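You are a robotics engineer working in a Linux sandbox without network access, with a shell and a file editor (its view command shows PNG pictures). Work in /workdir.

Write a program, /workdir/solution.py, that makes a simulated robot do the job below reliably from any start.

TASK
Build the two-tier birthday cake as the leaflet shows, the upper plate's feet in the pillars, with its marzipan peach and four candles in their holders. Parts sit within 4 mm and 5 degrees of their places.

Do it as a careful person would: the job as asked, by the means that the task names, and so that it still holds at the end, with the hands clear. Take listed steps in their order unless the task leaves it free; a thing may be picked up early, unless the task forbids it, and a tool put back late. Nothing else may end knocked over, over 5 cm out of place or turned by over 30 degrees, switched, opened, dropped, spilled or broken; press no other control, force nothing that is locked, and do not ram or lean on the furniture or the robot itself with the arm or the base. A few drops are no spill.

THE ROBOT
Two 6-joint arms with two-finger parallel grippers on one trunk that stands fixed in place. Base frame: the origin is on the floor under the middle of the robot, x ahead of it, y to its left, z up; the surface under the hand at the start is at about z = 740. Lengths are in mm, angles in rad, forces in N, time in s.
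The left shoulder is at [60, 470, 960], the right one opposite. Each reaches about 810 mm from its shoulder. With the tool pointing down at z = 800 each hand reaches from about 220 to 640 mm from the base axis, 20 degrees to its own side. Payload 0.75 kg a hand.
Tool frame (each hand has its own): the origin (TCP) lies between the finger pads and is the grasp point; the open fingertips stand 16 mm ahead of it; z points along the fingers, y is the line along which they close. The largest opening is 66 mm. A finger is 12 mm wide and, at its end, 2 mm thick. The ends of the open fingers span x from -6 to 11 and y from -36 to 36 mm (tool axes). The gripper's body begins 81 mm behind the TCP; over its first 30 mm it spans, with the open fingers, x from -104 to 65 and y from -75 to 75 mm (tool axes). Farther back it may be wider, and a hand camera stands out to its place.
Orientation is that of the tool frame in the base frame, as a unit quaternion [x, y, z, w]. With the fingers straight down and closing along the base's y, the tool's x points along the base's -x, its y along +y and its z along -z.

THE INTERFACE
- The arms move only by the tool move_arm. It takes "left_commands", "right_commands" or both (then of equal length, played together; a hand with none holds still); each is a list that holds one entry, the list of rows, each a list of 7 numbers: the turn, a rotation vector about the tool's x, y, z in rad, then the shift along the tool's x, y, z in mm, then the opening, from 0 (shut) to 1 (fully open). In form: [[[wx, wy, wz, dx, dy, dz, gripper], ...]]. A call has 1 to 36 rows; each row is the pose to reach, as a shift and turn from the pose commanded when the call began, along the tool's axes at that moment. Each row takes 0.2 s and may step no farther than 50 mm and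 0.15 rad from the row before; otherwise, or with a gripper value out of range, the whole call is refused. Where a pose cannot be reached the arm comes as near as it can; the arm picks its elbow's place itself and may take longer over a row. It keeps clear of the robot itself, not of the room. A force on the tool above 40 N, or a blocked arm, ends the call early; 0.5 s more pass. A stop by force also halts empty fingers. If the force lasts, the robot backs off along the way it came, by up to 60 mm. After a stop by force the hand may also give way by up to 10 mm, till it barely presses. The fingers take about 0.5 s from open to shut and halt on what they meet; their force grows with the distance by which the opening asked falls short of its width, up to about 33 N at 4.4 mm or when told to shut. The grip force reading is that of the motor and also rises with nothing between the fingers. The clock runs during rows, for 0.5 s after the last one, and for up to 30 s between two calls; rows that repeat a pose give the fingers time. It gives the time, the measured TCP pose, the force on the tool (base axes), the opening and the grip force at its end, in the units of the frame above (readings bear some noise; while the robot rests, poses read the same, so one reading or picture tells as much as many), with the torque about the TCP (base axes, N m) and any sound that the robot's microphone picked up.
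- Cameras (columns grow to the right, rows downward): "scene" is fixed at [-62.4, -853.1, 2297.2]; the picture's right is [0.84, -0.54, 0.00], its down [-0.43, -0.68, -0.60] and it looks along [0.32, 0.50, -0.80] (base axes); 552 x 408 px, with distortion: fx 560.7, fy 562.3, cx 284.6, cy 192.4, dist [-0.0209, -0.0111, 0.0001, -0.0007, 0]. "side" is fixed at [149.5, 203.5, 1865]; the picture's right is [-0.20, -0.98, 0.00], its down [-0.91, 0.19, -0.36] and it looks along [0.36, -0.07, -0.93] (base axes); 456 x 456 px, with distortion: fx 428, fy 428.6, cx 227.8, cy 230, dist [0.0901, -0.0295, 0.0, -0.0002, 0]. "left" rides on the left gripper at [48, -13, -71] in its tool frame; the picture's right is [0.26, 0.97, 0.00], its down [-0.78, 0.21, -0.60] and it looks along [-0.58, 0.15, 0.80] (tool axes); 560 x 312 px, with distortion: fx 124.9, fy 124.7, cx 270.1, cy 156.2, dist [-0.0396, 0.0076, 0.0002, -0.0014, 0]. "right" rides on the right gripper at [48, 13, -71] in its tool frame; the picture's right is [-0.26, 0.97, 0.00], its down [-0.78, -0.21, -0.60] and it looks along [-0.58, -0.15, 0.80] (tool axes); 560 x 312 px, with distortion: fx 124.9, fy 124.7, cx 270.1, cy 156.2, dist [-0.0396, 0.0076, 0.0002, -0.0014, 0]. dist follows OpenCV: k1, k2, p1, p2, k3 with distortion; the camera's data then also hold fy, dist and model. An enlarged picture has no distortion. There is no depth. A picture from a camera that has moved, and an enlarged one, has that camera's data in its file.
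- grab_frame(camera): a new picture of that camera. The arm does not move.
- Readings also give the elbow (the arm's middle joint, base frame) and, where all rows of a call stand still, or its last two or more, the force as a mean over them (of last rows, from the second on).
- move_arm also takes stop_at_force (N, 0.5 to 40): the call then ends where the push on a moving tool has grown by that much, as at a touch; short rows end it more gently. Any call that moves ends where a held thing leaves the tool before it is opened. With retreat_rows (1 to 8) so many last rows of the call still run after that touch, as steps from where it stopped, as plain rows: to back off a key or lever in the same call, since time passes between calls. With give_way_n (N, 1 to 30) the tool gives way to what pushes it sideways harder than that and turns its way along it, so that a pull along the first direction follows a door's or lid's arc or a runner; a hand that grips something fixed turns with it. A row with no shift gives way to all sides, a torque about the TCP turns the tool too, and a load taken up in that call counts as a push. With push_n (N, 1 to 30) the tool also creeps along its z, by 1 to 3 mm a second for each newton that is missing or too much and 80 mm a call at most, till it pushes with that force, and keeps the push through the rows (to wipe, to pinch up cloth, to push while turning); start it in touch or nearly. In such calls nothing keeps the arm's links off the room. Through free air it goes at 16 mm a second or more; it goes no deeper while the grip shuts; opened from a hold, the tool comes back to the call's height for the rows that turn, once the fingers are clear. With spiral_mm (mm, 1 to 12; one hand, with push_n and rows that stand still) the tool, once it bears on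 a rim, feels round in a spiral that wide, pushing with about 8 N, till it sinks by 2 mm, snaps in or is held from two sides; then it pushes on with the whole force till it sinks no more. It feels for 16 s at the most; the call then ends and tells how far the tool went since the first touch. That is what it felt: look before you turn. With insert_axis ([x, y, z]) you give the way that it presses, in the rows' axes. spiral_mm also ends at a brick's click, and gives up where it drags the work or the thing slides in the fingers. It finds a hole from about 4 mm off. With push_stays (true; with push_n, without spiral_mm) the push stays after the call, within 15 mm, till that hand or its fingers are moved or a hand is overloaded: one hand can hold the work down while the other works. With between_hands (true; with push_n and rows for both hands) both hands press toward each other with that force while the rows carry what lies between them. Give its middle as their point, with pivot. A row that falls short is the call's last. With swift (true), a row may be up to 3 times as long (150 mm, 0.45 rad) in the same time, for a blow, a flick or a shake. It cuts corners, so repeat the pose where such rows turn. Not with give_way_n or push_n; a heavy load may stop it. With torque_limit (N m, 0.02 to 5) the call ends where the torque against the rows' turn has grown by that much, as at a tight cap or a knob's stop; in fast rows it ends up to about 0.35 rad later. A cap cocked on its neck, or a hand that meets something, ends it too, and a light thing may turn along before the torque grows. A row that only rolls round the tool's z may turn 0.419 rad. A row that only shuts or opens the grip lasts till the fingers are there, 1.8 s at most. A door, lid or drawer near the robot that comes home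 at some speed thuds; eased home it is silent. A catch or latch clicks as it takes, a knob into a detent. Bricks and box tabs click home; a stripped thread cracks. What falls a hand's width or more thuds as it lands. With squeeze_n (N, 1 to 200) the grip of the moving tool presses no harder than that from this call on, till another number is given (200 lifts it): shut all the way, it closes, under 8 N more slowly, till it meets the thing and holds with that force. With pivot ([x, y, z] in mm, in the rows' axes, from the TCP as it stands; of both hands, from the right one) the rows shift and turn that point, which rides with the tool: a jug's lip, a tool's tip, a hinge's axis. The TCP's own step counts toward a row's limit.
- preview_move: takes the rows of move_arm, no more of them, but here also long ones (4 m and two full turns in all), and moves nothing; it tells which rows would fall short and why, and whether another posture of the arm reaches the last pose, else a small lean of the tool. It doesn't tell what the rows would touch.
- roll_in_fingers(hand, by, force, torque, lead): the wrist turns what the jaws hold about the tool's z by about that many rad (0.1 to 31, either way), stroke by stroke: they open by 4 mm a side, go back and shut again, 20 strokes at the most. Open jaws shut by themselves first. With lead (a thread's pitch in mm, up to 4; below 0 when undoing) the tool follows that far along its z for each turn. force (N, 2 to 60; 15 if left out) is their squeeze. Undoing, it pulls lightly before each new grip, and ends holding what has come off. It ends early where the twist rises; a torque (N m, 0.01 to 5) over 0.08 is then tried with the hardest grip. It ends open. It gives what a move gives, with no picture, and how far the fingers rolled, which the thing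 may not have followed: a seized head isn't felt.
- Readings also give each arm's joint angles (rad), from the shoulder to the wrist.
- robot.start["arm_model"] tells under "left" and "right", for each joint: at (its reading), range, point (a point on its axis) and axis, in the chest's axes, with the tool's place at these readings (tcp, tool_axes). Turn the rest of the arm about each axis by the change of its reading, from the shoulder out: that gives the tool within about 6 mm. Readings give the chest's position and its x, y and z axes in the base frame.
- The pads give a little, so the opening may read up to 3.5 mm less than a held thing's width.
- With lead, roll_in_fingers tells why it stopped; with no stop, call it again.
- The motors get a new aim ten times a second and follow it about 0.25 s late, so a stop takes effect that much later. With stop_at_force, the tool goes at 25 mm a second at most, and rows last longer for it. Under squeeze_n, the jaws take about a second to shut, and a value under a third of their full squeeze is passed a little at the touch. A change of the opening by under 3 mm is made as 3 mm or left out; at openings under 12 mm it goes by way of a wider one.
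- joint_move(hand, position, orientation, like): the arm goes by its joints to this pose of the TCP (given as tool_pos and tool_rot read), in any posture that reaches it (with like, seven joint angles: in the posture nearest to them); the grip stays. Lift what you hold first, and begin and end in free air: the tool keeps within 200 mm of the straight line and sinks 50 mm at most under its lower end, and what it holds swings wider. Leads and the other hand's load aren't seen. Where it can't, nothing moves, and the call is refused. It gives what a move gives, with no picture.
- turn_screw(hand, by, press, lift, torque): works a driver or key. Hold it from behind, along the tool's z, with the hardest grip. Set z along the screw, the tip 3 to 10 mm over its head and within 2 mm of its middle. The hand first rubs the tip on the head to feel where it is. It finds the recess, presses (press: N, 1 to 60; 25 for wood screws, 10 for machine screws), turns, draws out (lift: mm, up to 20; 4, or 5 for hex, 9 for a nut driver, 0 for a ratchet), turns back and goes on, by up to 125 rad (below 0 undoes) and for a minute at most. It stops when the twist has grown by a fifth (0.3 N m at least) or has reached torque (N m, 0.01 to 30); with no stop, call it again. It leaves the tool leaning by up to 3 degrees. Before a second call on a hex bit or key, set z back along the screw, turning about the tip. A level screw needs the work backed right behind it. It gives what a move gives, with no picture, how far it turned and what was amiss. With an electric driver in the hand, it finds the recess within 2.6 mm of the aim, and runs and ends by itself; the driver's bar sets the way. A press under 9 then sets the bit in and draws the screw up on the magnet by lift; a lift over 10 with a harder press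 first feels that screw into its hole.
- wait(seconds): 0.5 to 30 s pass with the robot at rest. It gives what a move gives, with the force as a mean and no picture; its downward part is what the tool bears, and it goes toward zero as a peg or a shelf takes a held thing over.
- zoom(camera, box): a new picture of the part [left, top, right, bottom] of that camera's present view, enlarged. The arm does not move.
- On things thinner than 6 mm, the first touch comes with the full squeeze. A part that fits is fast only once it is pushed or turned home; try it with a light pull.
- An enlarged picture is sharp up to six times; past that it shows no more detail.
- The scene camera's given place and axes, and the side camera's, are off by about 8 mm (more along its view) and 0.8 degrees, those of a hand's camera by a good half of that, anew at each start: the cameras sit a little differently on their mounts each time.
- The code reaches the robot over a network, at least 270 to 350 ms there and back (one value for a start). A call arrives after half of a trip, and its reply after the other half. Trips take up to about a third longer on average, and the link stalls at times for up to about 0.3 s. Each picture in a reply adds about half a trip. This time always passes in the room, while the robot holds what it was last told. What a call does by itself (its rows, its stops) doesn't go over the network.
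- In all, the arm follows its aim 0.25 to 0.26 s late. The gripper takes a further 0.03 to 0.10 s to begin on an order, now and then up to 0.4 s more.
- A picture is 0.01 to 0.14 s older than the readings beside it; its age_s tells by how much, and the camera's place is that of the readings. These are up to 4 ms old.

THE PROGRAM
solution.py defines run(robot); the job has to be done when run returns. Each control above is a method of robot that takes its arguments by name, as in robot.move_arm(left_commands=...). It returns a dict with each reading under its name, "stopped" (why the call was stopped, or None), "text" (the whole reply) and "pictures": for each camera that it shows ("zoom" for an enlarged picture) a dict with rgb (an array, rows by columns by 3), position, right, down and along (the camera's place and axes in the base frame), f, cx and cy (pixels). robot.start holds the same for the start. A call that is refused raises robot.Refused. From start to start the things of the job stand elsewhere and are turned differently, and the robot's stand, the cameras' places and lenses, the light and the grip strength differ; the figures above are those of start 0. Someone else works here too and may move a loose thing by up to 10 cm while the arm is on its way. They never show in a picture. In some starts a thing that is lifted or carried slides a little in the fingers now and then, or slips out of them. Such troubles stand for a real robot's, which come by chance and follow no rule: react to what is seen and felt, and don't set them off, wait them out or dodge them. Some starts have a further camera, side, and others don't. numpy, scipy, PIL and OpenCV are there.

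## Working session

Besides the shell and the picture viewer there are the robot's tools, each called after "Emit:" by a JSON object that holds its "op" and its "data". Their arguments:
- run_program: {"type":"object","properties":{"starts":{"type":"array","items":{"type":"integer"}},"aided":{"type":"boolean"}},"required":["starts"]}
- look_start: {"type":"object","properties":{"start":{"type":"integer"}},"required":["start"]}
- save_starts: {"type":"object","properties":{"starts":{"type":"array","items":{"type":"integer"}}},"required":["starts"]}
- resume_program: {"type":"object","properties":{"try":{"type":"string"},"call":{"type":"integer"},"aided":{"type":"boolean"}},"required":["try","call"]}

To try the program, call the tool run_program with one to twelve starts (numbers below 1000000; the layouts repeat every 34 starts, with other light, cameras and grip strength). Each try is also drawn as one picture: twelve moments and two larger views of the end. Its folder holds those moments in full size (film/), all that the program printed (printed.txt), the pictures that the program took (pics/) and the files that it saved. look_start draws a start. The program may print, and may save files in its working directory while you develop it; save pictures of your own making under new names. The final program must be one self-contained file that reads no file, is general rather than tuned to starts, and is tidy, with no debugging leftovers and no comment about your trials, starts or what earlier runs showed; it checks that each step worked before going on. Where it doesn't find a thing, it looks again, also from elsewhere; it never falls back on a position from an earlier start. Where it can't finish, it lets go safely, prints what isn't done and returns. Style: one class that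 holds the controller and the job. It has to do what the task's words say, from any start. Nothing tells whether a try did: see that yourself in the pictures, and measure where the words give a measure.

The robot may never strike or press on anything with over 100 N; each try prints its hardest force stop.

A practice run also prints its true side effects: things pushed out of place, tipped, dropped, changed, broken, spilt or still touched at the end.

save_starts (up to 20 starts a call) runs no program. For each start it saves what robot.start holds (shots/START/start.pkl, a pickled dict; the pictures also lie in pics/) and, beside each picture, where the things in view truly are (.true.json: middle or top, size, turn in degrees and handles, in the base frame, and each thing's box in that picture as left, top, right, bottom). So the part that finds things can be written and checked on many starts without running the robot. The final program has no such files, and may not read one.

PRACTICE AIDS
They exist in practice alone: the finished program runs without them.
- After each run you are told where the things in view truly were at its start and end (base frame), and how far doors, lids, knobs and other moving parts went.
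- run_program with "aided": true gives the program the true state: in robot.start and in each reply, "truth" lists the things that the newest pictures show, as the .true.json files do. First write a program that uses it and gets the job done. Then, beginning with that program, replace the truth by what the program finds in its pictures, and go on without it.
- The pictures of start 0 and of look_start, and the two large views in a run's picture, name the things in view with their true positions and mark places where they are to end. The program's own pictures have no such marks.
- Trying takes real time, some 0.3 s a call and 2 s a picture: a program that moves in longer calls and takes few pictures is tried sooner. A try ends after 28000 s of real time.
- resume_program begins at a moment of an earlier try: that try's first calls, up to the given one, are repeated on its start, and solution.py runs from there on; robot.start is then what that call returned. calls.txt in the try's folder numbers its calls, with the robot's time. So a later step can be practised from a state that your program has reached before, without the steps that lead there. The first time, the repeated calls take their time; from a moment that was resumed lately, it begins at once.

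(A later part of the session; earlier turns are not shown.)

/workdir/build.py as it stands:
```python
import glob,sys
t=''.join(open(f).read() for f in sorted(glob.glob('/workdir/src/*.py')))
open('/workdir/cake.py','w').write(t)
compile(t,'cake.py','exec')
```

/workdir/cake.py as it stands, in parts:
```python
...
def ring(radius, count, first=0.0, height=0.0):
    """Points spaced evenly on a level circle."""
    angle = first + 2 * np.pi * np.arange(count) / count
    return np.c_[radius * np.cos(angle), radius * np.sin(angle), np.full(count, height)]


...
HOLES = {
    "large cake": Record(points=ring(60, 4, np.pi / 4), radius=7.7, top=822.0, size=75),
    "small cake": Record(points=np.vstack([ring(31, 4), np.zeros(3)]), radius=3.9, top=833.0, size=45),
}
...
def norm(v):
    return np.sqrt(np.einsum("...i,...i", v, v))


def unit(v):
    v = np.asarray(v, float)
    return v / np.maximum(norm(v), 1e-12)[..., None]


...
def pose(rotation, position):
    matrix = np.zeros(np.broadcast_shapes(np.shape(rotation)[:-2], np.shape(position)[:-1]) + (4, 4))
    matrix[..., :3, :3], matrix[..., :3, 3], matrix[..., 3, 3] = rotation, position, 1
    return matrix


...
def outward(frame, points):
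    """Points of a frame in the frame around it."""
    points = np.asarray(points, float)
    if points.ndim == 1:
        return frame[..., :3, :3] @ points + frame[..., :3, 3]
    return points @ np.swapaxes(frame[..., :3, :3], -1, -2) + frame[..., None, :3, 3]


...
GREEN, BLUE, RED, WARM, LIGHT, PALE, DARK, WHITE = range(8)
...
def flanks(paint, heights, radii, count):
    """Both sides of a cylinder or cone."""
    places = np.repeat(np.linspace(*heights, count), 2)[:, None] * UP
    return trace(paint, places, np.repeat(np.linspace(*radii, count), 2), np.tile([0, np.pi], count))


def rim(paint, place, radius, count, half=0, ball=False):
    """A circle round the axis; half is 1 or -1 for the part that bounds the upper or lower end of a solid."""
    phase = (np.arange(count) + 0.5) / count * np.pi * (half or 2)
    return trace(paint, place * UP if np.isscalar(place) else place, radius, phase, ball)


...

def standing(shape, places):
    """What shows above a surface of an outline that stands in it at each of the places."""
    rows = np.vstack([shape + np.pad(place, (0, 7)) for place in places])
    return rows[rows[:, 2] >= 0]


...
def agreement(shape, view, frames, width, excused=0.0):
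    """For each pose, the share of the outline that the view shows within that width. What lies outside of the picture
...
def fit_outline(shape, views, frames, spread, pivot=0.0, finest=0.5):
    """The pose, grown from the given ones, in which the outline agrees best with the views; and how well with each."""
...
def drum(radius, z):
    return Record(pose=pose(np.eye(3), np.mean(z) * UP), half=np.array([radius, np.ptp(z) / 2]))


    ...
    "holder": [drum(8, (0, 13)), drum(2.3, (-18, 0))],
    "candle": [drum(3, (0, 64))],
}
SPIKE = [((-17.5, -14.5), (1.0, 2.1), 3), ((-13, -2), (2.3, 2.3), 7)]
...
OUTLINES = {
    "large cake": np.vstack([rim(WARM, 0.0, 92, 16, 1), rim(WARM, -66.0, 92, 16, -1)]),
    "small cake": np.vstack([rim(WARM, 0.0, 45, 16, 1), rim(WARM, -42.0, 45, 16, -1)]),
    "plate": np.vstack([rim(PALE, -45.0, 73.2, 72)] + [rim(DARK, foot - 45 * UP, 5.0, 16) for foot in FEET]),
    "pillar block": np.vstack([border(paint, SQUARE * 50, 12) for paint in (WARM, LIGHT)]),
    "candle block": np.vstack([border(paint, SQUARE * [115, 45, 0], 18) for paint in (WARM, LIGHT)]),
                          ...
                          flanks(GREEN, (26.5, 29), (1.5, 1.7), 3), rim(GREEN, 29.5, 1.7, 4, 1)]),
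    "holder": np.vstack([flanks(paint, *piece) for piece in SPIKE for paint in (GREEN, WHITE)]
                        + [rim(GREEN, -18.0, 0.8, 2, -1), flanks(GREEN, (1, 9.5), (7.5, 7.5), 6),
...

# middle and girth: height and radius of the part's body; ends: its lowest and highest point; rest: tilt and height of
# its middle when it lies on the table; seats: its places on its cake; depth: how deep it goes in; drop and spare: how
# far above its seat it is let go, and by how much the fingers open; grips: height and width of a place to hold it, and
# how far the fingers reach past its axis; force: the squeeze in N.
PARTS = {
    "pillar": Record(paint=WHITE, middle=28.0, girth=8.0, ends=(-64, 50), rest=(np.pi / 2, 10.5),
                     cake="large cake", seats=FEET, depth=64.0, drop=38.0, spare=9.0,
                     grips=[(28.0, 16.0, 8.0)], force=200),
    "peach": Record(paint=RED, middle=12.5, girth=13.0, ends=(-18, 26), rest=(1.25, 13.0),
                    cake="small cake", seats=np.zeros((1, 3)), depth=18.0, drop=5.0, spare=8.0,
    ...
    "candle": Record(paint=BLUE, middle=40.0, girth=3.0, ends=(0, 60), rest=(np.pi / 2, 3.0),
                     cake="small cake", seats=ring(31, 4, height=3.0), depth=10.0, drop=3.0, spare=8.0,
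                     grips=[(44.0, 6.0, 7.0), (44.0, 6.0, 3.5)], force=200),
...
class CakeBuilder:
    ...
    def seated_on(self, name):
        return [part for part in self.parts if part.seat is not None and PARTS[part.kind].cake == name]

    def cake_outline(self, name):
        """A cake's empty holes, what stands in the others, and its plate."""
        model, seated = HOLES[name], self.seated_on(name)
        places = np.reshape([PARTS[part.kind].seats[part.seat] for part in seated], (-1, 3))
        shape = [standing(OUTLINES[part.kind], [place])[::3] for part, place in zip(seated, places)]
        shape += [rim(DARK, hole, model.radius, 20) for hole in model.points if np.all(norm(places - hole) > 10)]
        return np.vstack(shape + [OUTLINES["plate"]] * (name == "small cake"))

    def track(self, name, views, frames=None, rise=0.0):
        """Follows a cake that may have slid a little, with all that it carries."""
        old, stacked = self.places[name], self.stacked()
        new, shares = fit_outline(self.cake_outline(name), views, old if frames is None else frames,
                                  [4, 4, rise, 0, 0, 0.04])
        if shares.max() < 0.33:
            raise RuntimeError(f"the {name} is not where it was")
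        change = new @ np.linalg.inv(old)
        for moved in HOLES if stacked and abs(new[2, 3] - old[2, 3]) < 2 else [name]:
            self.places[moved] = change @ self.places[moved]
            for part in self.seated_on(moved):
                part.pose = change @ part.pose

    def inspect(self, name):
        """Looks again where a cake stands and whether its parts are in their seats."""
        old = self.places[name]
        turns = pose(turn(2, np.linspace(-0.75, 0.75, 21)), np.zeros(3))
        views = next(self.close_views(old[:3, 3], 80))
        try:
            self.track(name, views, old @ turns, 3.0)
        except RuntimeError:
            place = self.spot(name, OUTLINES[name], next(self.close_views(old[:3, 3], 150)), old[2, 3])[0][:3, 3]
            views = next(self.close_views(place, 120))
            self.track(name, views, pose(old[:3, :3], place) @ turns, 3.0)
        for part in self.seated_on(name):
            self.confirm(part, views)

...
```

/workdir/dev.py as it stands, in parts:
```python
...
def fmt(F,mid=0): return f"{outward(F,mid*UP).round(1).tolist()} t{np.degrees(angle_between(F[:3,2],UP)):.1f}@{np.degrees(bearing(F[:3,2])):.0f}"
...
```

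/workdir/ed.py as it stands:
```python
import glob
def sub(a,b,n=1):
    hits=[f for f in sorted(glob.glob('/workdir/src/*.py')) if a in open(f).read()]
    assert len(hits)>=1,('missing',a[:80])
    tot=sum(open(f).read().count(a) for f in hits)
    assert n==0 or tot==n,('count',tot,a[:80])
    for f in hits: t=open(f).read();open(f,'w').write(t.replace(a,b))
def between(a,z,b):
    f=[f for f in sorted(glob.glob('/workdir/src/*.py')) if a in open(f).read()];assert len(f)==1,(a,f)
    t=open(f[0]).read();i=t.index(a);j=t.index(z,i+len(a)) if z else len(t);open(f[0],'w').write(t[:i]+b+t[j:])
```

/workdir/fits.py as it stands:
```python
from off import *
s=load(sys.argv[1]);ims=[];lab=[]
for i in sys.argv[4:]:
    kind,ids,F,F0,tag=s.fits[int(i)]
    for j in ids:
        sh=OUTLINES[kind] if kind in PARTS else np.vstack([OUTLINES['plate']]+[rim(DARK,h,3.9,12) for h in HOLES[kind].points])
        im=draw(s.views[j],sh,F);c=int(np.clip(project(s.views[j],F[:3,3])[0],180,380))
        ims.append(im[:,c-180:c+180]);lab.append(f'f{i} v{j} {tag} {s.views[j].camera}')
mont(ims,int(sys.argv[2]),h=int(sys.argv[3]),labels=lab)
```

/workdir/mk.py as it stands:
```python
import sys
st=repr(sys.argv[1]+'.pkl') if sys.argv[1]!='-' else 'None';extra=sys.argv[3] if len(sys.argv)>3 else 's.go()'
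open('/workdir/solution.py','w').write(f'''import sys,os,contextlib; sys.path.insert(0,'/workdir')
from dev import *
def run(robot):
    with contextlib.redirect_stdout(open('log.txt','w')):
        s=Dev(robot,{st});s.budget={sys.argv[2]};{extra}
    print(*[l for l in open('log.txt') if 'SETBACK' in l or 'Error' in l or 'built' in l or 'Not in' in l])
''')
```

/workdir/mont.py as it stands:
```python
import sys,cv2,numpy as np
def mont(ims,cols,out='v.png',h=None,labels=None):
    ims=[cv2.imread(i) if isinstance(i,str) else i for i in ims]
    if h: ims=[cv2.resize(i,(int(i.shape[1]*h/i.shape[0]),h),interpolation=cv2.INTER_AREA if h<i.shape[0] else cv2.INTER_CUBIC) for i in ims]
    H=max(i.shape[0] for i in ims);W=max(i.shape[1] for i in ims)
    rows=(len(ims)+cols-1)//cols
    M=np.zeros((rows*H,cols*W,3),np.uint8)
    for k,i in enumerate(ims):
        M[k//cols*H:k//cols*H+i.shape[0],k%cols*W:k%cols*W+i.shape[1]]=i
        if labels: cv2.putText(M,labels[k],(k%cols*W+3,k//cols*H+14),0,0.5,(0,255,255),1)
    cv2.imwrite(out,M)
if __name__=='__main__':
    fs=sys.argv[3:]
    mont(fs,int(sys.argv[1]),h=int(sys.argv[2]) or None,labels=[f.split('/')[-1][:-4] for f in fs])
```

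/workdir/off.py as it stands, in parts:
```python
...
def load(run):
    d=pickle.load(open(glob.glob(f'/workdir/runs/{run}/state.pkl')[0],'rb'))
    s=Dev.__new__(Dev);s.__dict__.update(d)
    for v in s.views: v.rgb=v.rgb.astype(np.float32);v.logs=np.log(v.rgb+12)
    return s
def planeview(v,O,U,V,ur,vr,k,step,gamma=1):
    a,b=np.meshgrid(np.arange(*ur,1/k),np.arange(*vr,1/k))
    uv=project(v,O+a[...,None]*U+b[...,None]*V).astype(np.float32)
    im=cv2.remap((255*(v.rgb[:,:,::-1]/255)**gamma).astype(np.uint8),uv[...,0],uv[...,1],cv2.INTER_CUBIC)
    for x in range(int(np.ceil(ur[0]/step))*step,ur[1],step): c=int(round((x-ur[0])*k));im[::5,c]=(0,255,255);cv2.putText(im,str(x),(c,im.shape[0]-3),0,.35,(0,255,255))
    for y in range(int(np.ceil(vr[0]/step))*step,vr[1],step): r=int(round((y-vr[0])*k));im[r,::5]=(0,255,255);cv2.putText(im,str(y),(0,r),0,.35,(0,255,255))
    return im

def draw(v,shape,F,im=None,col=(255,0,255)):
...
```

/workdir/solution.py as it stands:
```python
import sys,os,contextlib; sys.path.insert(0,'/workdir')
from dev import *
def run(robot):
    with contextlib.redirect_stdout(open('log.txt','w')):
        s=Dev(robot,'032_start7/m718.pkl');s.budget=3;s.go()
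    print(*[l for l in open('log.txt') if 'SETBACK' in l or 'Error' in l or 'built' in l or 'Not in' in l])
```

View /workdir/v.png

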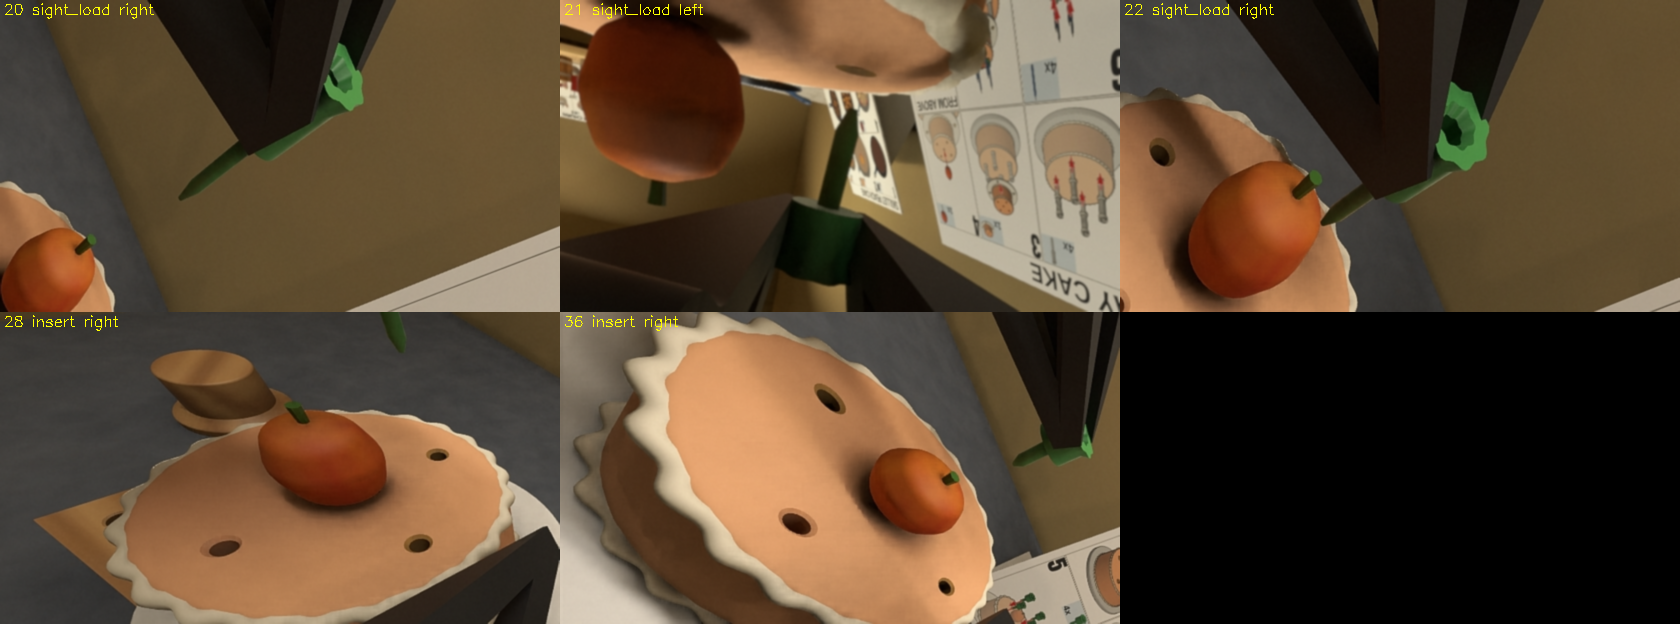

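```bash
cd /workdir; cat > t1.py <<'E'
from off import *
s=load('037_start7');ims=[]
for i in (12,):
    kind,ids,F,F0,tag=s.fits[i];V=[s.views[j] for j in ids]
    G,sh=fit_outline(OUTLINES[kind],V,F0,[2]*3+[.1]*3,6.5);print(fmt(F0),fmt(F),fmt(G),sh,outward(G,-18*UP))
    ims+=[draw(v,OUTLINES[kind],G) for v in V]
for j in (18,28,36,24):
    sh=s.cake_outline('small cake');G,a=fit_outline(sh,[s.views[j]],s.places['small cake'],[4,4,0,0,0,.04]);ims.append(draw(s.views[j],sh,G))
    print(j,a,G[:3,3],[[agreement(np.vstack([rim(DARK,h+z*UP,r,20) for h in ring(31,4)]),s.views[j],G[None],.5)[0].round(2) for r in (2.6,2.9,3.3,3.9,4.2)] for z in (0,-1.2)])
mont(ims,3,h=330)
E
python3 t1.py | sed 's/np.float64//g'
```

```text
[615.8, 29.8, 944.9] t0.1@140 [614.4, 28.9, 944.9] t6.4@131 [614.5, 29.1, 945.1] t3.8@164 [0.42 0.24] [615.69  28.77 927.12]
18 [0.45] [583.45  30.02 919.9 ] [[(0.37), (0.45), (0.55), (0.58), (0.5)], [(0.61), (0.61), (0.55), (0.22), (0.2)]]
28 [0.32] [583.59  29.97 919.9 ] [[(0.5), (0.45), (0.46), (0.52), (0.4)], [(0.6), (0.56), (0.42), (0.2), (0.15)]]
36 [0.39] [583.45  30.04 919.9 ] [[(0.49), (0.53), (0.62), (0.65), (0.57)], [(0.65), (0.65), (0.6), (0.36), (0.3)]]
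24 [0.48] [583.92  30.35 919.9 ] [[(0.56), (0.55), (0.52), (0.46), (0.39)], [(0.55), (0.51), (0.43), (0.28), (0.23)]]
```

View /workdir/v.png

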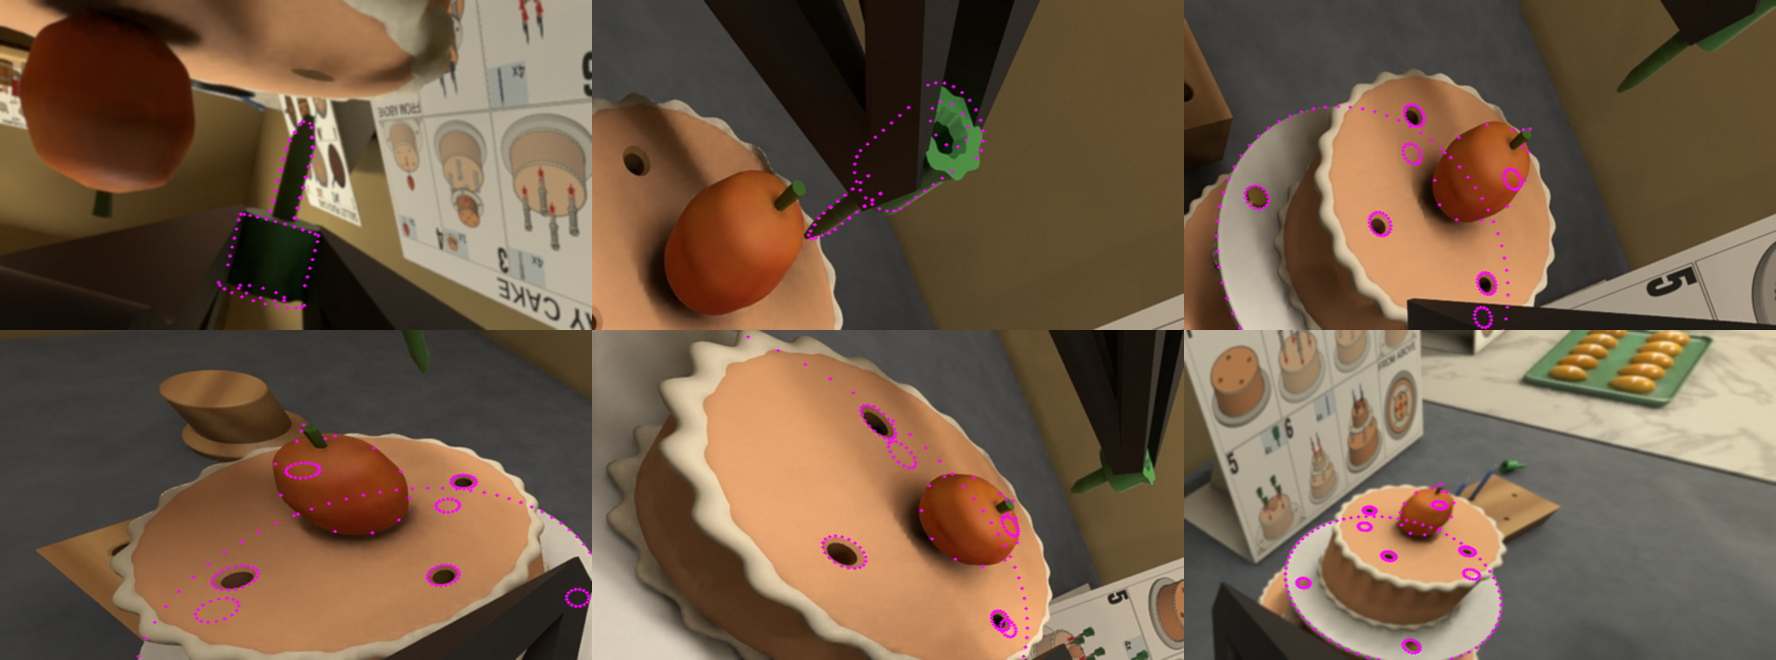

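```bash
cd /workdir; python3 - <<'E'
from ed import *
between("    def cake_outline(self, name):","        if shares.max() < 0.33",'''    def cake_outline(self, name):
        """A cake's empty holes and what stands in the others."""
        model, seated = HOLES[name], self.seated_on(name)
        places = np.reshape([PARTS[part.kind].seats[part.seat] for part in seated], (-1, 3))
        shape = [standing(OUTLINES[part.kind], [place])[::3] for part, place in zip(seated, places)]
        shape += [rim(DARK, hole, model.radius, 20) for hole in model.points if np.all(norm(places - hole) > 10)]
        return np.vstack(shape)

    def track(self, name, views, guesses=None):
        """Follows a cake that may have slid a little, with all that it carries. From guesses it is found afresh."""
        old, stacked, shape = self.places[name], self.stacked(), self.cake_outline(name)
        if guesses is None:
            new, shares = fit_outline(shape, views, old, [4, 4, 0, 0, 0, 0.04])
        else:
            shape = np.vstack([shape, OUTLINES["plate"]]) if name == "small cake" else shape
            new, shares = fit_outline(shape, views, guesses, [4, 4, 3, 0, 0, 0.04])
''')
sub("old @ turns, 3.0)","old @ turns)")
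sub("place) @ turns, 3.0)","place) @ turns)")
sub("if shares.max() < 0.33:","if shares.max() < 0.3:")
E
python3 build.py;  python3 mk.py 032_start7/m718 4
```

```text
(no output)
```

Emit:
{"op": "resume_program", "data": {"try": "032_start7", "call": 718}}

```text
start 7: the program ran to its end; ended at 1590 s after 575 calls; force stops 0; side effects: pc candle is still touched; picture: runs/038_start7/film.png
truly, at the start (base frame, mm): cake pillar middle [520.0, 250.0, 803.0], turned -88.0 degrees; cake pillar middle [521.0, 200.0, 803.0], turned -88.0 degrees; cake pillar middle [570.0, 252.0, 803.0], turned -88.0 degrees; cake pillar middle [571.0, 202.0, 803.0], turned -88.0 degrees; small cake middle [629.0, 400.0, 804.0], turned -128.0 degrees; candle holder middle [434.0, -16.0, 748.0], turned 12.0 degrees; birthday candle middle [625.0, -156.0, 776.0], turned -106.0 degrees; candle holder middle [404.0, -103.0, 748.0], turned -66.0 degrees; birthday candle middle [612.0, -199.0, 776.0], turned -106.0 degrees; candle holder middle [559.0, -119.0, 763.0], turned -50.0 degrees; birthday candle middle [599.0, -242.0, 776.0], turned -106.0 degrees; candle holder middle [575.0, -428.0, 748.0], turned 132.0 degrees; birthday candle middle [587.0, -286.0, 776.0], turned -106.0 degrees; marzipan peach middle [468.0, -389.0, 749.0], turned 12.0 degrees; pillar block middle [546.0, 226.0, 760.0], turned -88.0 degrees; large cake middle [579.0, 30.0, 781.0], turned -90.0 degrees
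truly, at the end (base frame, mm): cake pillar middle [622.0, -12.0, 815.0], turned -154.0 degrees; cake pillar middle [537.0, -13.0, 815.0], turned -81.0 degrees; small cake middle [580.0, 31.0, 891.0], turned -179.0 degrees; candle holder middle [581.0, 0.0, 917.0], turned 144.0 degrees; birthday candle middle [626.0, -155.0, 776.0], turned -106.0 degrees; candle holder middle [610.0, 32.0, 918.0], turned -18.0 degrees; birthday candle middle [609.0, 34.0, 952.0], turned -10.0 degrees; candle holder middle [549.0, 30.0, 917.0], turned -5.0 degrees; birthday candle middle [612.0, 31.0, 1005.0], turned -30.0 degrees; candle holder middle [580.0, 61.0, 917.0], turned 39.0 degrees; birthday candle middle [589.0, -285.0, 776.0], turned -106.0 degrees; marzipan peach middle [580.0, 31.0, 923.0], turned -132.0 degrees; large cake middle [579.0, 30.0, 781.0], turned -90.0 degrees; pillar block middle [546.0, 226.0, 760.0], turned -88.0 degrees; wooden riser middle [631.0, 399.0, 763.0], turned -128.0 degrees; candle block middle [578.0, -232.0, 753.0], turned -106.0 degrees
#1005 v38 SETBACK the holder does not lie as it did ['fill', 'fetch', 'pick']
 #1231 v70 SETBACK the candle is not home in its seat ['fill', 'insert']
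 #1286 v78 SETBACK the candle does not go into its seat ['fill', 'insert']
 #1293 v78 SETBACK there is no place to lay the candle down ['let_go', 'lay_down']
```

```bash
cd /workdir; grep -v 'split\|global' runs/038_start7/log.txt | cut -c1-150 | awk '/#1[1-3][0-9][0-9] /||!/   at /' | tail -n +8
```

```text
#800 v15  gap 13.9 27.5
#809 v15  release [282.3, 8.0, 746.6] t89.8@0
#829 v17  f8 study holder [288.2, 10.7, 746.8] t89.5@0 [0.63 0.55] d [-0.5  2.7  0.2]
#829 v17 PICK holder left [288.2, 10.7, 746.8] t89.5@0 worth 3.61 w15.0 slope 70 inpart 15 head -135 camup False
#832 v18  f10 pick holder [288.0, 10.5, 745.5] t89.5@0 [0.66] d [-0.3 -0.1 -1.3]
#848 v18  gap 13.9 28.2
#848 v18 INSERT holder 0 head -84 [615.02  30.14 919.66] [ 0.41  1.08  0.67 -1.75 -0.99  1.48]
#860 v19  track small cake [-0.29 -0.21  0.   -0.35] [0.6]
#862 v21  f11 sight_load holder [615.8, 31.0, 979.9] t1.9@45 [0.46 0.29] d [0.6 0.8 1.1]
#873 v23  f12 sight_load holder [613.4, 29.6, 946.4] t3.5@125 [0.39 0.2 ] d [-0.8  0.3 -0.3]
#883 v23  release [615.4, 29.5, 929.0] t0.2@143
#890 v25  f13 confirm holder [614.4, 30.1, 926.8] t2.4@-99 [0.19 0.31] d [-0.3  0.4  0.7]
#890 v25 MARK 261 s cpu 15
#890 v25 PICK holder right [440.7, -25.0, 747.6] t90.1@-79 worth 4.39 w15.0 slope 62 inpart 25 head 77 camup False
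#899 v26  f14 pick holder [441.1, -24.3, 744.4] t90.1@-79 [0.68] d [ 0.4  0.7 -3.2]
#914 v26  gap 13.6 28.0
#914 v26 INSERT holder 3 head 66 [583.6   -1.13 919.66] [ 0.59  0.77  1.17  1.32  0.52 -1.5 ]
#922 v27  track small cake [0.82 0.07 0.   0.52] [0.62]
#924 v29  f15 sight_load holder [585.3, -2.1, 982.1] t2.3@-132 [0.32 0.6 ] d [-0.   0.2  1.4]
#931 v31  f16 sight_load holder [584.5, -0.6, 947.0] t1.6@39 [0.23 0.46] d [ 0.1  0.8 -1.2]
#936 v31  release [584.5, -0.5, 928.6] t0.1@137
#944 v33  f17 confirm holder [584.4, -1.2, 927.0] t3.6@101 [0.34 0.25] d [-0.3 -0.1  0.8]
#944 v33 MARK 348 s cpu 18
#944 v33 PICK holder right [587.3, -421.4, 749.1] t89.0@42 worth 0.90 w15.0 slope 62 inpart -5 head -35 camup False
#953 v34  f18 pick holder [588.5, -421.7, 747.8] t89.0@42 [0.59] d [ 1.2 -0.3 -1.3]
#969 v34  gap 13.3 27.5
#978 v34  release [313.5, -7.2, 747.6] t89.9@137
#991 v36  f19 study holder [309.9, -1.1, 746.3] t90.4@137 [0.55 0.42] d [ 1.2  1.8 -1.3]
#995 v37  f21 study holder [309.9, -1.0, 746.3] t89.5@137 [0.55 0.41 0.6 ] d [ 1.2  1.8 -1.4]
#995 v37 PICK holder left [309.9, -1.0, 746.3] t89.5@137 worth 4.20 w15.0 slope 63 inpart 25 head -19 camup True
#1005 v38  f23 pick holder [301.4, -14.2, 745.2] t89.5@137 [0.09] d [ -8.5 -13.1  -1.1]
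#1005 v38  gap 24.1 0.1
#1005 v38 SETBACK the holder does not lie as it did ['fill', 'fetch', 'pick']
#1017 v40  track small cake [-0.37  0.34  0.24  0.2 ] [0.52 0.49]
#1017 v40  f24 confirm peach [583.8, 30.1, 931.8] t13.9@17 [0.73 0.62] d [-0.3 -0.5  0.3]
#1017 v40  f25 confirm holder [583.4, -1.5, 926.9] t4.0@71 [0.35 0.22] d [-0.8 -0.7 -0.4]
#1017 v40  f26 confirm holder [615.9, 30.2, 926.5] t6.4@120 [0.28 0.34] d [ 1.  -0.7 -0.6]
#1031 v42  f27 study holder [331.1, 6.3, 801.9] t72.1@149 [0.12 0.09] d [21.1  7.4 55.6]
#1035 v43  f29 study holder [342.0, 12.0, 781.5] t141.6@102 [0.2  0.06 0.  ] d [32.1 13.  35.2]
#1035 v43 PICK holder left [356.7, 39.9, 746.4] t89.7@148 worth 4.39 w15.0 slope 64 inpart 25 head -15 camup False
#1047 v44  f31 pick holder [355.8, 40.1, 745.8] t89.7@148 [0.68] d [-0.9  0.2 -0.6]
#1062 v44  gap 13.6 27.6
#1062 v44 INSERT holder 1 head -84 [583.91  61.28 919.91] [ 0.4   0.85  1.01  1.24  1.03 -1.66]
#1072 v45  track small cake [-0.18 -0.39  0.   -0.33] [0.5]
#1074 v47  f32 sight_load holder [585.6, 65.6, 977.8] t1.8@-175 [0.41 0.36] d [-1.   1.6 -0.4]
#1082 v49  f33 sight_load holder [585.8, 61.2, 949.2] t2.8@-9 [0.38 0.28] d [1.7 0.1 0.2]
#1091 v49  release [584.0, 60.8, 926.4] t0.2@-72
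#1098 v51  f34 confirm holder [582.3, 61.0, 927.3] t5.6@-74 [0.24 0.37] d [-1.6  0.1  0.9]
#1098 v51 MARK 568 s cpu 32
#1098 v51 PICK holder right [563.4, -118.0, 772.9] t5.3@170 worth 4.06 w15.0 slope 40 inpart 45 head -7 camup False
#1107 v52  f35 pick holder [565.6, -119.0, 772.1] t5.3@170 [0.58] d [ 2.2 -1.1 -0.8]
#1114 v52   at [ 0.1 -0.2 -0.3] 0.2
#1121 v52  gap 14.2 27.8
#1121 v52 INSERT holder 2 head 36 [552.99  29.81 919.91] [ 0.84  0.8   0.89 -0.24  0.7   0.39]
#1132 v53  track small cake [-0.99 -0.29  0.    0.12] [0.44]
#1134 v55  f36 sight_load holder [552.9, 31.1, 983.0] t1.7@5 [0.36 0.44] d [ 0.1 -0.2  0.5]
#1141 v55   at [0.1 0.3 0.2] 0.2
#1143 v57  f37 sight_load holder [552.0, 29.5, 948.8] t1.9@-152 [0.23 0.33] d [-0.1 -0.3  0.2]
#1150 v57   at [-0.  -0.1  1.5] 0.2
#1152 v57   at [-0.   0.1  0.2] 0.1
#1153 v57   at [0.1 0.3 0.5] 0.2
#1153 v57  release [552.1, 29.7, 928.9] t0.2@-128
#1160 v59  f38 confirm holder [551.9, 30.3, 926.5] t3.1@-125 [0.37 0.32] d [-0.1  0.9  0.1]
#1160 v59 MARK 655 s cpu 35
#1160 v59 PICK candle right [617.8, -198.4, 786.0] t0.0@0 worth 4.45 w6.0 slope 25 inpart 25 head 2 camup False
#1169 v60  f39 pick candle [637.8, -200.1, 787.8] t0.0@0 [0.62] d [20.  -1.6  1.8]
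#1173 v60   at [-0.4  0.2 -0.7] 0.4
#1179 v60  gap 4.6 27.8
#1179 v60 INSERT candle 0 head 60 [614.    29.75 922.91] [ 0.63  0.89  0.83  0.87  0.49 -0.94]
#1188 v61  track small cake [ 0.16  0.5  -0.   -0.08] [0.36]
#1190 v63  f40 sight_load candle [614.6, 32.1, 1010.4] t3.7@-99 [0.27 0.42] d [ 0.5  0.5 -5.3]
#1195 v63   at [-0.3 -0.  -0.1] 0.2
#1197 v65  f41 sight_load candle [612.6, 28.8, 978.7] t2.4@47 [0.18 0.34] d [-1.3 -1.4  1.8]
#1202 v65   at [ 0.1 -0.  -0.2] 0.2
#1204 v65   at [ 0.  -0.2  0.2] 0.3
#1206 v65   at [-0.5  0.4  0. ] 0.2
#1206 v65  release [613.8, 30.6, 925.9] t0.2@166
#1214 v67  f42 confirm candle [615.3, 30.1, 960.2] t1.6@32 [0.39 0.52] d [ 1.2 -0.1 -2.7]
#1226 v69  f43 study candle [615.0, 30.8, 959.9] t3.9@-24 [0.33 0.27] d [-0.3  0.7 -0.3]
#1231 v70  f45 study candle [614.7, 31.0, 959.2] t2.2@2 [0.33 0.24 0.35] d [-0.6  0.9 -1. ]
#1231 v70 SETBACK the candle is not home in its seat ['fill', 'insert']
#1241 v72  track small cake [  0.54  -0.38   0.19 179.97] [0.47 0.48]
#1241 v72  f47 confirm peach [583.3, 29.6, 932.2] t1.3@-77 [0.65 0.55] d [-0.8 -0.3  0.2]
#1241 v72  f48 confirm holder [583.8, 61.6, 926.7] t7.7@-157 [0.43 0.34] d [-0.9  0.1 -0.3]
#1241 v72  f49 confirm holder [553.0, 30.0, 926.2] t6.7@154 [0.47 0.37] d [ 1.   0.  -0.5]
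#1241 v72  f50 confirm holder [583.9, -1.9, 925.8] t2.4@65 [0.43 0.34] d [-1.4 -0.5 -1.7]
#1241 v72  f51 confirm holder [615.2, 30.4, 926.9] t2.6@146 [0.37 0.3 ] d [0.4 1.4 0.2]
#1241 v72 PICK candle right [605.2, -241.6, 786.0] t0.0@0 worth 3.67 w6.0 slope 25 inpart 25 head -16 camup False
#1252 v73  f52 pick candle [617.5, -246.8, 787.3] t0.0@0 [0.58] d [12.3 -5.2  1.3]
#1255 v73   at [-0.6  0.3 -0.6] 0.4
#1261 v73  gap 4.6 28.6
#1261 v73 INSERT candle 2 head 60 [614.7  29.8 923.1] [ 0.63  0.89  0.82  0.88  0.5  -0.96]
#1270 v74  track small cake [-0.35  0.2   0.    1.04] [0.33]
#1272 v76  f53 sight_load candle [616.7, 33.6, 1012.7] t2.8@-80 [0.45 0.49] d [ 1.7  2.4 -3.6]
#1276 v76   at [0.1 0.1 0.3] 0.2
#1278 v78  f54 sight_load candle [612.9, 27.3, 977.4] t5.1@76 [0.34 0.63] d [-1.6 -3.4 -0. ]
#1284 v78   at [ 0.  -0.2 -0.8] 0.1
#1285 v78   at [ 0.6 -1.1  2.8] 0.5
#1286 v78   at [ 1.5 -1.4  4.6] 0.6
#1286 v78 SETBACK the candle does not go into its seat ['fill', 'insert']
#1293 v78 SETBACK there is no place to lay the candle down ['let_go', 'lay_down']
#1293 v78 MARK 911 s cpu 44
```

```bash
cd /workdir; python3 fits.py 038_start7 5 330 39 40 41 42 45 54
```

```text
(no output)
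```

View /workdir/v.png

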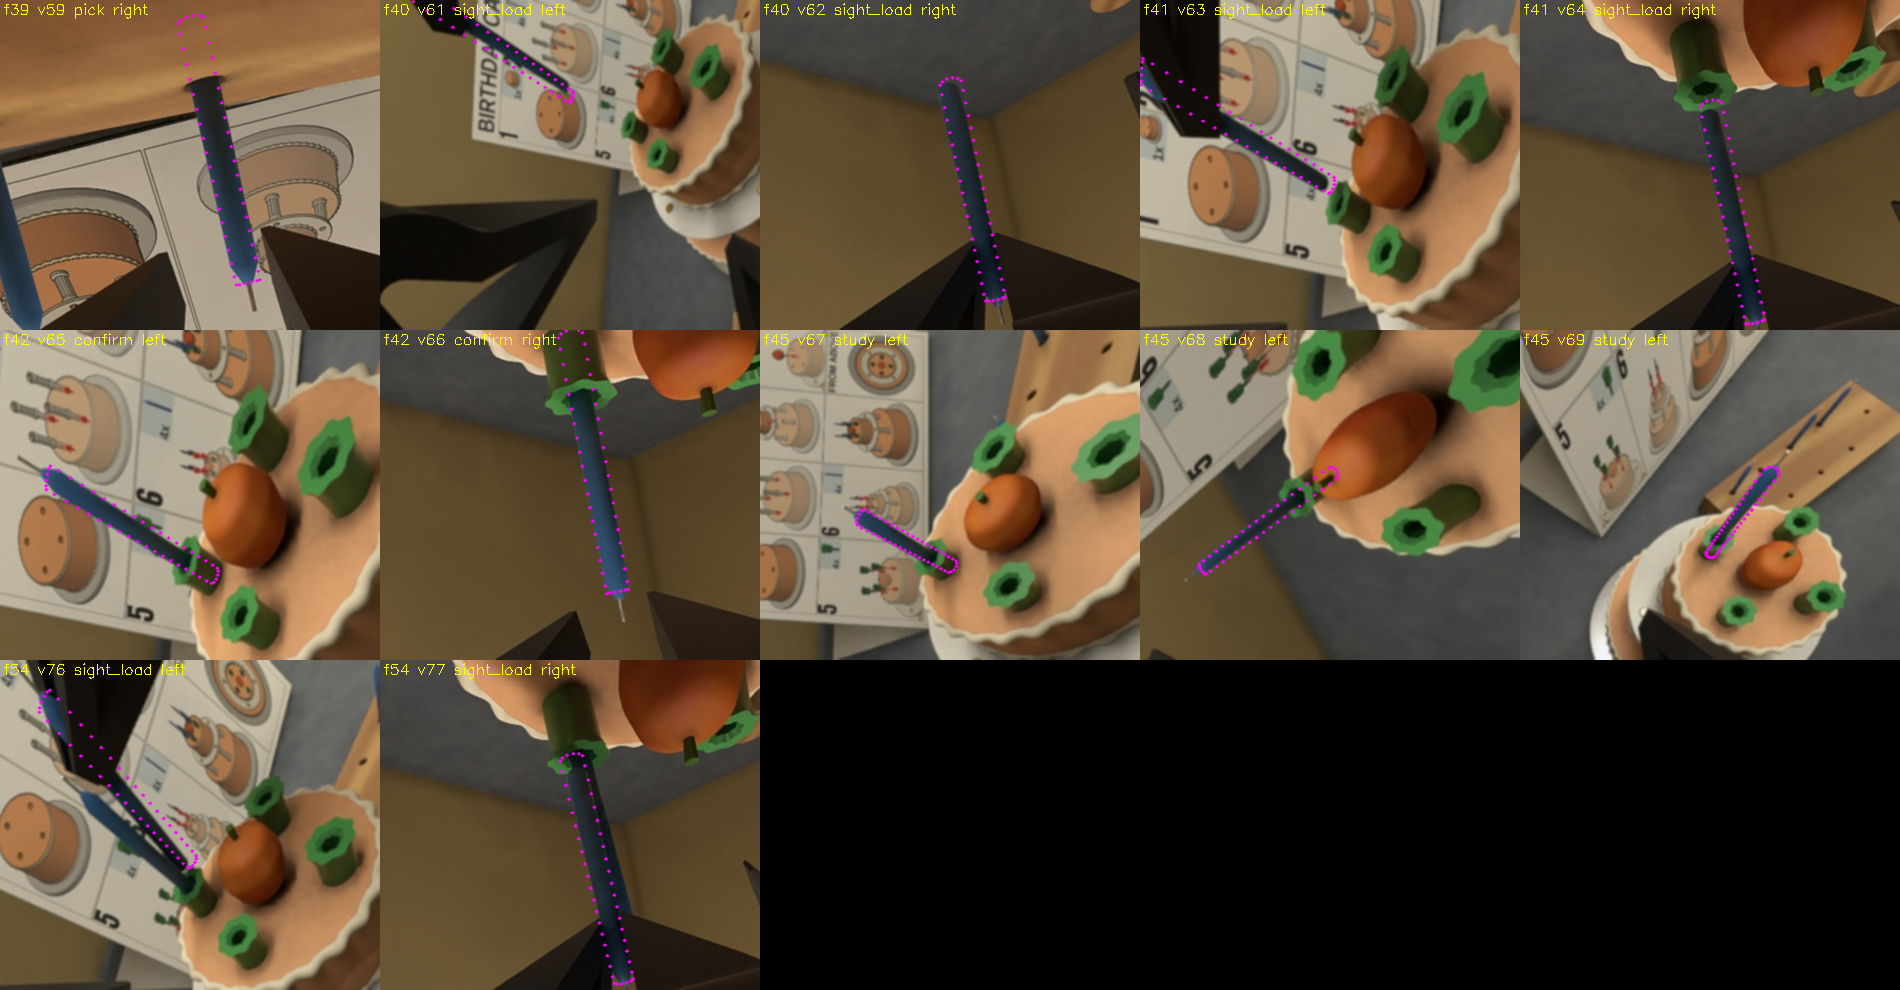

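```bash
cd /workdir; cat > t1.py <<'E'
from off import *
s=load('038_start7');ims=[]
for i,j in ((42,66),(42,65),(40,62),(41,64),(41,63),(40,61)):
    F=s.fits[i][2];v=s.views[j];U=unit(np.cross(F[:3,2],F[:3,3]-v.pose[:3,3]))
    ims.append(planeview(v,F[:3,3],U,-F[:3,2],(-12,12),(-75,8),10,5,.6));print(F[2,3]-s.places['small cake'][2,3])
mont(ims,6,h=830)
E
python3 t1.py; grep -h -A12 -m1 'birthday candle' shots/7/pics/*scene.true.json | tr -d ' \n' | cut -c1-400
```

```text
0.10692416011147543
0.10692416011147543
50.365165401975105
18.60209574432406
18.60209574432406
50.365165401975105
{"time_s":0.0,"things":[{"name":"cakepillar","centre":[520.0,250.0,803.0],"size":[21.0,21.0,114.0],"yaw":-88.0,"tilt":0,"foot_top_z":[746.0,860.0],"box":[152,126,162,157]},{"name":"cakepillar","centre":[521.0,200.0,803.0],"size":[21.0,21.0,114.0],"yaw":-88.0,"tilt":0,"foot_top_z":[746.0,860.0],"box":[160,131,173,165]},{"name":"cakepillar","centre":[570.0,252.0,803.0],"size":[21.0,21.0,114.0],"yaw"
```

View /workdir/v.png

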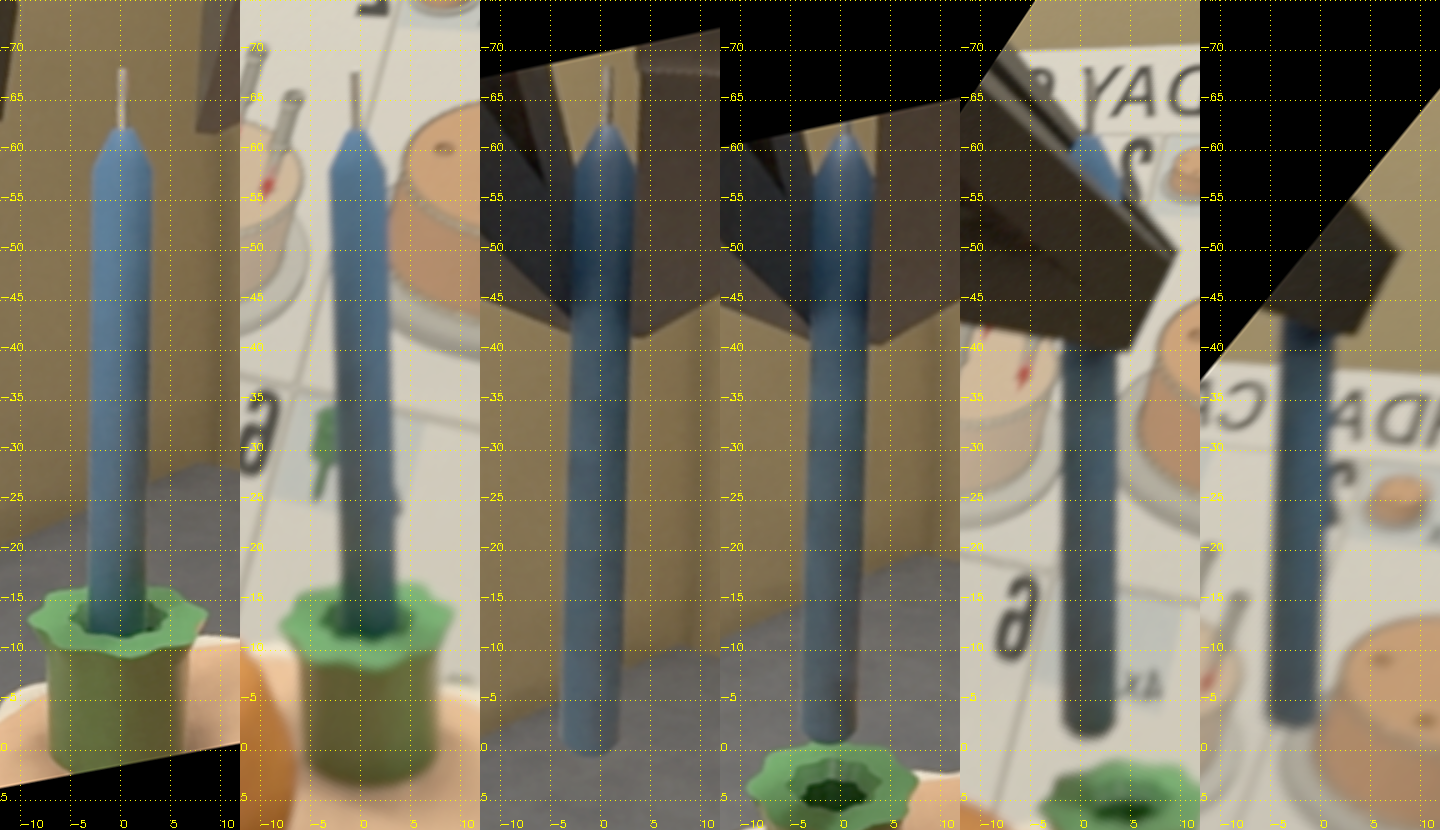

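```bash
cd /workdir; python3 - <<'E'
from ed import *
sub('''def standing(shape, places):''','''def edged(*pieces):
    """An outline that also counts plain edges, for a thing whose colour is lost in shadow."""
    rows = np.vstack(pieces)
    return np.vstack([rows, np.c_[rows[:, :-1], np.full(len(rows), WHITE)]])


def standing(shape, places):''')
between('    "holder": np.vstack([flanks(paint','}\n\n# middle and girth','''    "holder": edged(*[flanks(GREEN, *piece) for piece in SPIKE], rim(GREEN, -18.0, 0.8, 2, -1),
                    flanks(GREEN, (1, 9.5), (7.3, 7.3), 6), rim(GREEN, 0.0, 7.3, 10, -1), rim(GREEN, 13.0, 8.4, 12, 1),
                    rim(DARK, 13.0, 4.6, 8)),
    "candle": edged(flanks(BLUE, (2, 54), (2.95, 2.95), 14), rim(BLUE, 0.0, 2.4, 8, -1),
                    flanks(BLUE, (56.5, 59.5), (2.6, 1.3), 4), rim(BLUE, 60.0, 1.1, 3, 1)),
''')
sub("seats=ring(31, 4, height=3.0), depth=10.0, drop=3.0","seats=ring(31, 4, height=2.0), depth=11.0, drop=2.5")
sub('"candle": [drum(3, (0, 64))]','"candle": [drum(3, (0, 62))]')
E
python3 build.py; cat > t1.py <<'E'
from off import *
for run in sys.argv[1:]:
  s=load(run)
  for i,(kind,ids,F,F0,tag) in enumerate(s.fits):
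    if kind not in('holder','candle') or (tag=='study' and F0 is not None): continue
    V=[s.views[j] for j in ids];sh=OUTLINES[kind]
    if tag=='confirm' or (tag=='study' and F[2,3]>900): sh=sh[sh[:,2]>(-1.5 if kind=='holder' else 9.5)]
    G,a=fit_outline(sh,V,F,[1.5]*3+[.08*(tag!='pick')]*3,PARTS[kind].middle);print(i,tag,kind,fmt(G),a,(G-F)[:3,3].round(1))
E
python3 t1.py 038_start7
```

```text
2 study holder [563.6, -117.9, 766.4] t3.8@-175 [0.36 0.56] [ 0.2 -0.2 -0.1]
4 study holder [563.5, -117.9, 766.5] t3.5@-172 [0.36 0.56 0.4 ] [-0.4 -0.   0.1]
6 study holder [563.9, -118.2, 766.4] t5.9@168 [0.34 0.57 0.38 0.51] [-0.1 -0.1  0. ]
7 pick holder [406.5, -104.1, 747.2] t90.8@-156 [0.47] [0.4 0.  0.6]
9 study holder [281.6, 10.6, 746.7] t90.2@0 [0.6  0.53] [-0.1  0.   0. ]
10 pick holder [281.6, 10.6, 746.1] t89.5@0 [0.62] [0.1 0.1 0.6]
11 sight_load holder [614.8, 30.6, 972.2] t0.6@54 [0.42 0.45] [-0.8 -0.2 -1.2]
12 sight_load holder [613.8, 28.8, 939.2] t2.7@-100 [0.41 0.34] [ 0.1 -0.5 -0.7]
13 confirm holder [614.8, 30.7, 920.2] t2.3@-72 [0.45 0.39] [ 0.4  0.3 -0.2]
14 pick holder [439.6, -18.0, 745.6] t90.1@-79 [0.65] [-0.2 -0.1  1.2]
15 sight_load holder [585.3, -1.8, 975.5] t2.4@-157 [0.3 0.6] [-0.1  0.1 -0.1]
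16 sight_load holder [585.0, -1.3, 940.6] t0.7@-15 [0.32 0.51] [ 0.6 -0.6  0.1]
17 confirm holder [584.5, -1.1, 920.5] t0.6@73 [0.53 0.48] [-0.   0.5  0. ]
18 pick holder [583.6, -426.0, 747.7] t89.0@42 [0.56] [-0.  0. -0.]
20 study holder [314.7, -5.5, 746.5] t90.5@137 [0.45 0.48] [-0.  -0.1  0.1]
22 study holder [314.8, -5.5, 746.3] t90.7@137 [0.44 0.48 0.52] [ 0.  -0.1  0.1]
23 pick holder [303.2, -22.2, 760.4] t89.5@137 [0.15] [-3.  -3.6 15.2]
25 confirm holder [583.9, -1.4, 920.5] t2.0@123 [0.57 0.35] [0.6 0.6 0.1]
26 confirm holder [615.5, 29.8, 920.0] t4.8@128 [0.4  0.51] [-0.7  0.2 -0. ]
28 study holder [335.2, 11.3, 796.2] t95.7@133 [0.16 0.17] [-1.8 -0.9  1.9]
30 study holder [362.2, 36.5, 746.6] t89.4@149 [0.53 0.   0.53] [-0.   0.   0.3]
31 pick holder [362.0, 36.3, 743.8] t89.7@148 [0.63] [ 0.7 -0.3 -2. ]
32 sight_load holder [586.2, 65.5, 971.2] t1.3@-91 [0.48 0.4 ] [ 0.4 -0.1 -0.1]
33 sight_load holder [584.5, 60.8, 942.9] t2.6@-1 [0.48 0.34] [-0.9 -0.4  0.2]
34 confirm holder [583.4, 61.0, 920.3] t3.2@-132 [0.44 0.48] [ 1.2 -0.7 -0.6]
35 pick holder [564.9, -118.8, 766.1] t5.3@170 [0.63] [-1.3  0.3  0.5]
36 sight_load holder [552.1, 31.0, 976.6] t1.7@-180 [0.41 0.51] [-0.7 -0.1  0.1]
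37 sight_load holder [551.9, 30.2, 942.5] t1.9@-161 [0.31 0.46] [-0.4  0.6  0.1]
38 confirm holder [552.1, 30.2, 919.9] t2.3@-144 [0.51 0.52] [ 0.  -0.4 -0.1]
39 pick candle [638.7, -200.1, 748.1] t0.0@0 [0.59] [ 0.9 -0.   0.3]
40 sight_load candle [614.0, 31.8, 972.5] t1.5@31 [0.46 0.69] [-1.  -2.8  2.1]
41 sight_load candle [612.4, 27.4, 940.0] t3.0@71 [0.5  0.64] [ 1.  -0.2  1.3]
42 confirm candle [615.0, 29.9, 921.8] t0.8@22 [0.75 0.83] [0.6 0.4 1.6]
44 study candle [614.6, 30.2, 921.5] t1.5@7 [0.66 0.64] [ 2.2 -1.8  1.6]
46 study candle [614.1, 30.9, 921.4] t1.7@-16 [0.65 0.63 0.56] [ 1.4 -1.2  3.2]
48 confirm holder [583.9, 61.1, 920.4] t5.1@-174 [0.59 0.5 ] [-0.7 -0.9  0.1]
49 confirm holder [552.4, 30.3, 919.7] t1.2@164 [0.62 0.54] [-1.3  0.6  0. ]
50 confirm holder [584.3, -1.4, 919.8] t2.1@177 [0.61 0.56] [0.5 0.7 0.4]
51 confirm holder [616.0, 29.8, 920.1] t6.3@144 [0.54 0.4 ] [ 0.5 -0.5 -0.3]
52 pick candle [629.9, -251.7, 748.6] t0.0@0 [0.6] [12.4 -4.9  1.3]
53 sight_load candle [618.9, 35.1, 973.9] t6.5@-133 [0.54 0.66] [ 2.5 -0.4  1.1]
54 sight_load candle [613.6, 27.6, 938.5] t1.3@121 [0.52 0.56] [1.5 3.7 0.9]
```

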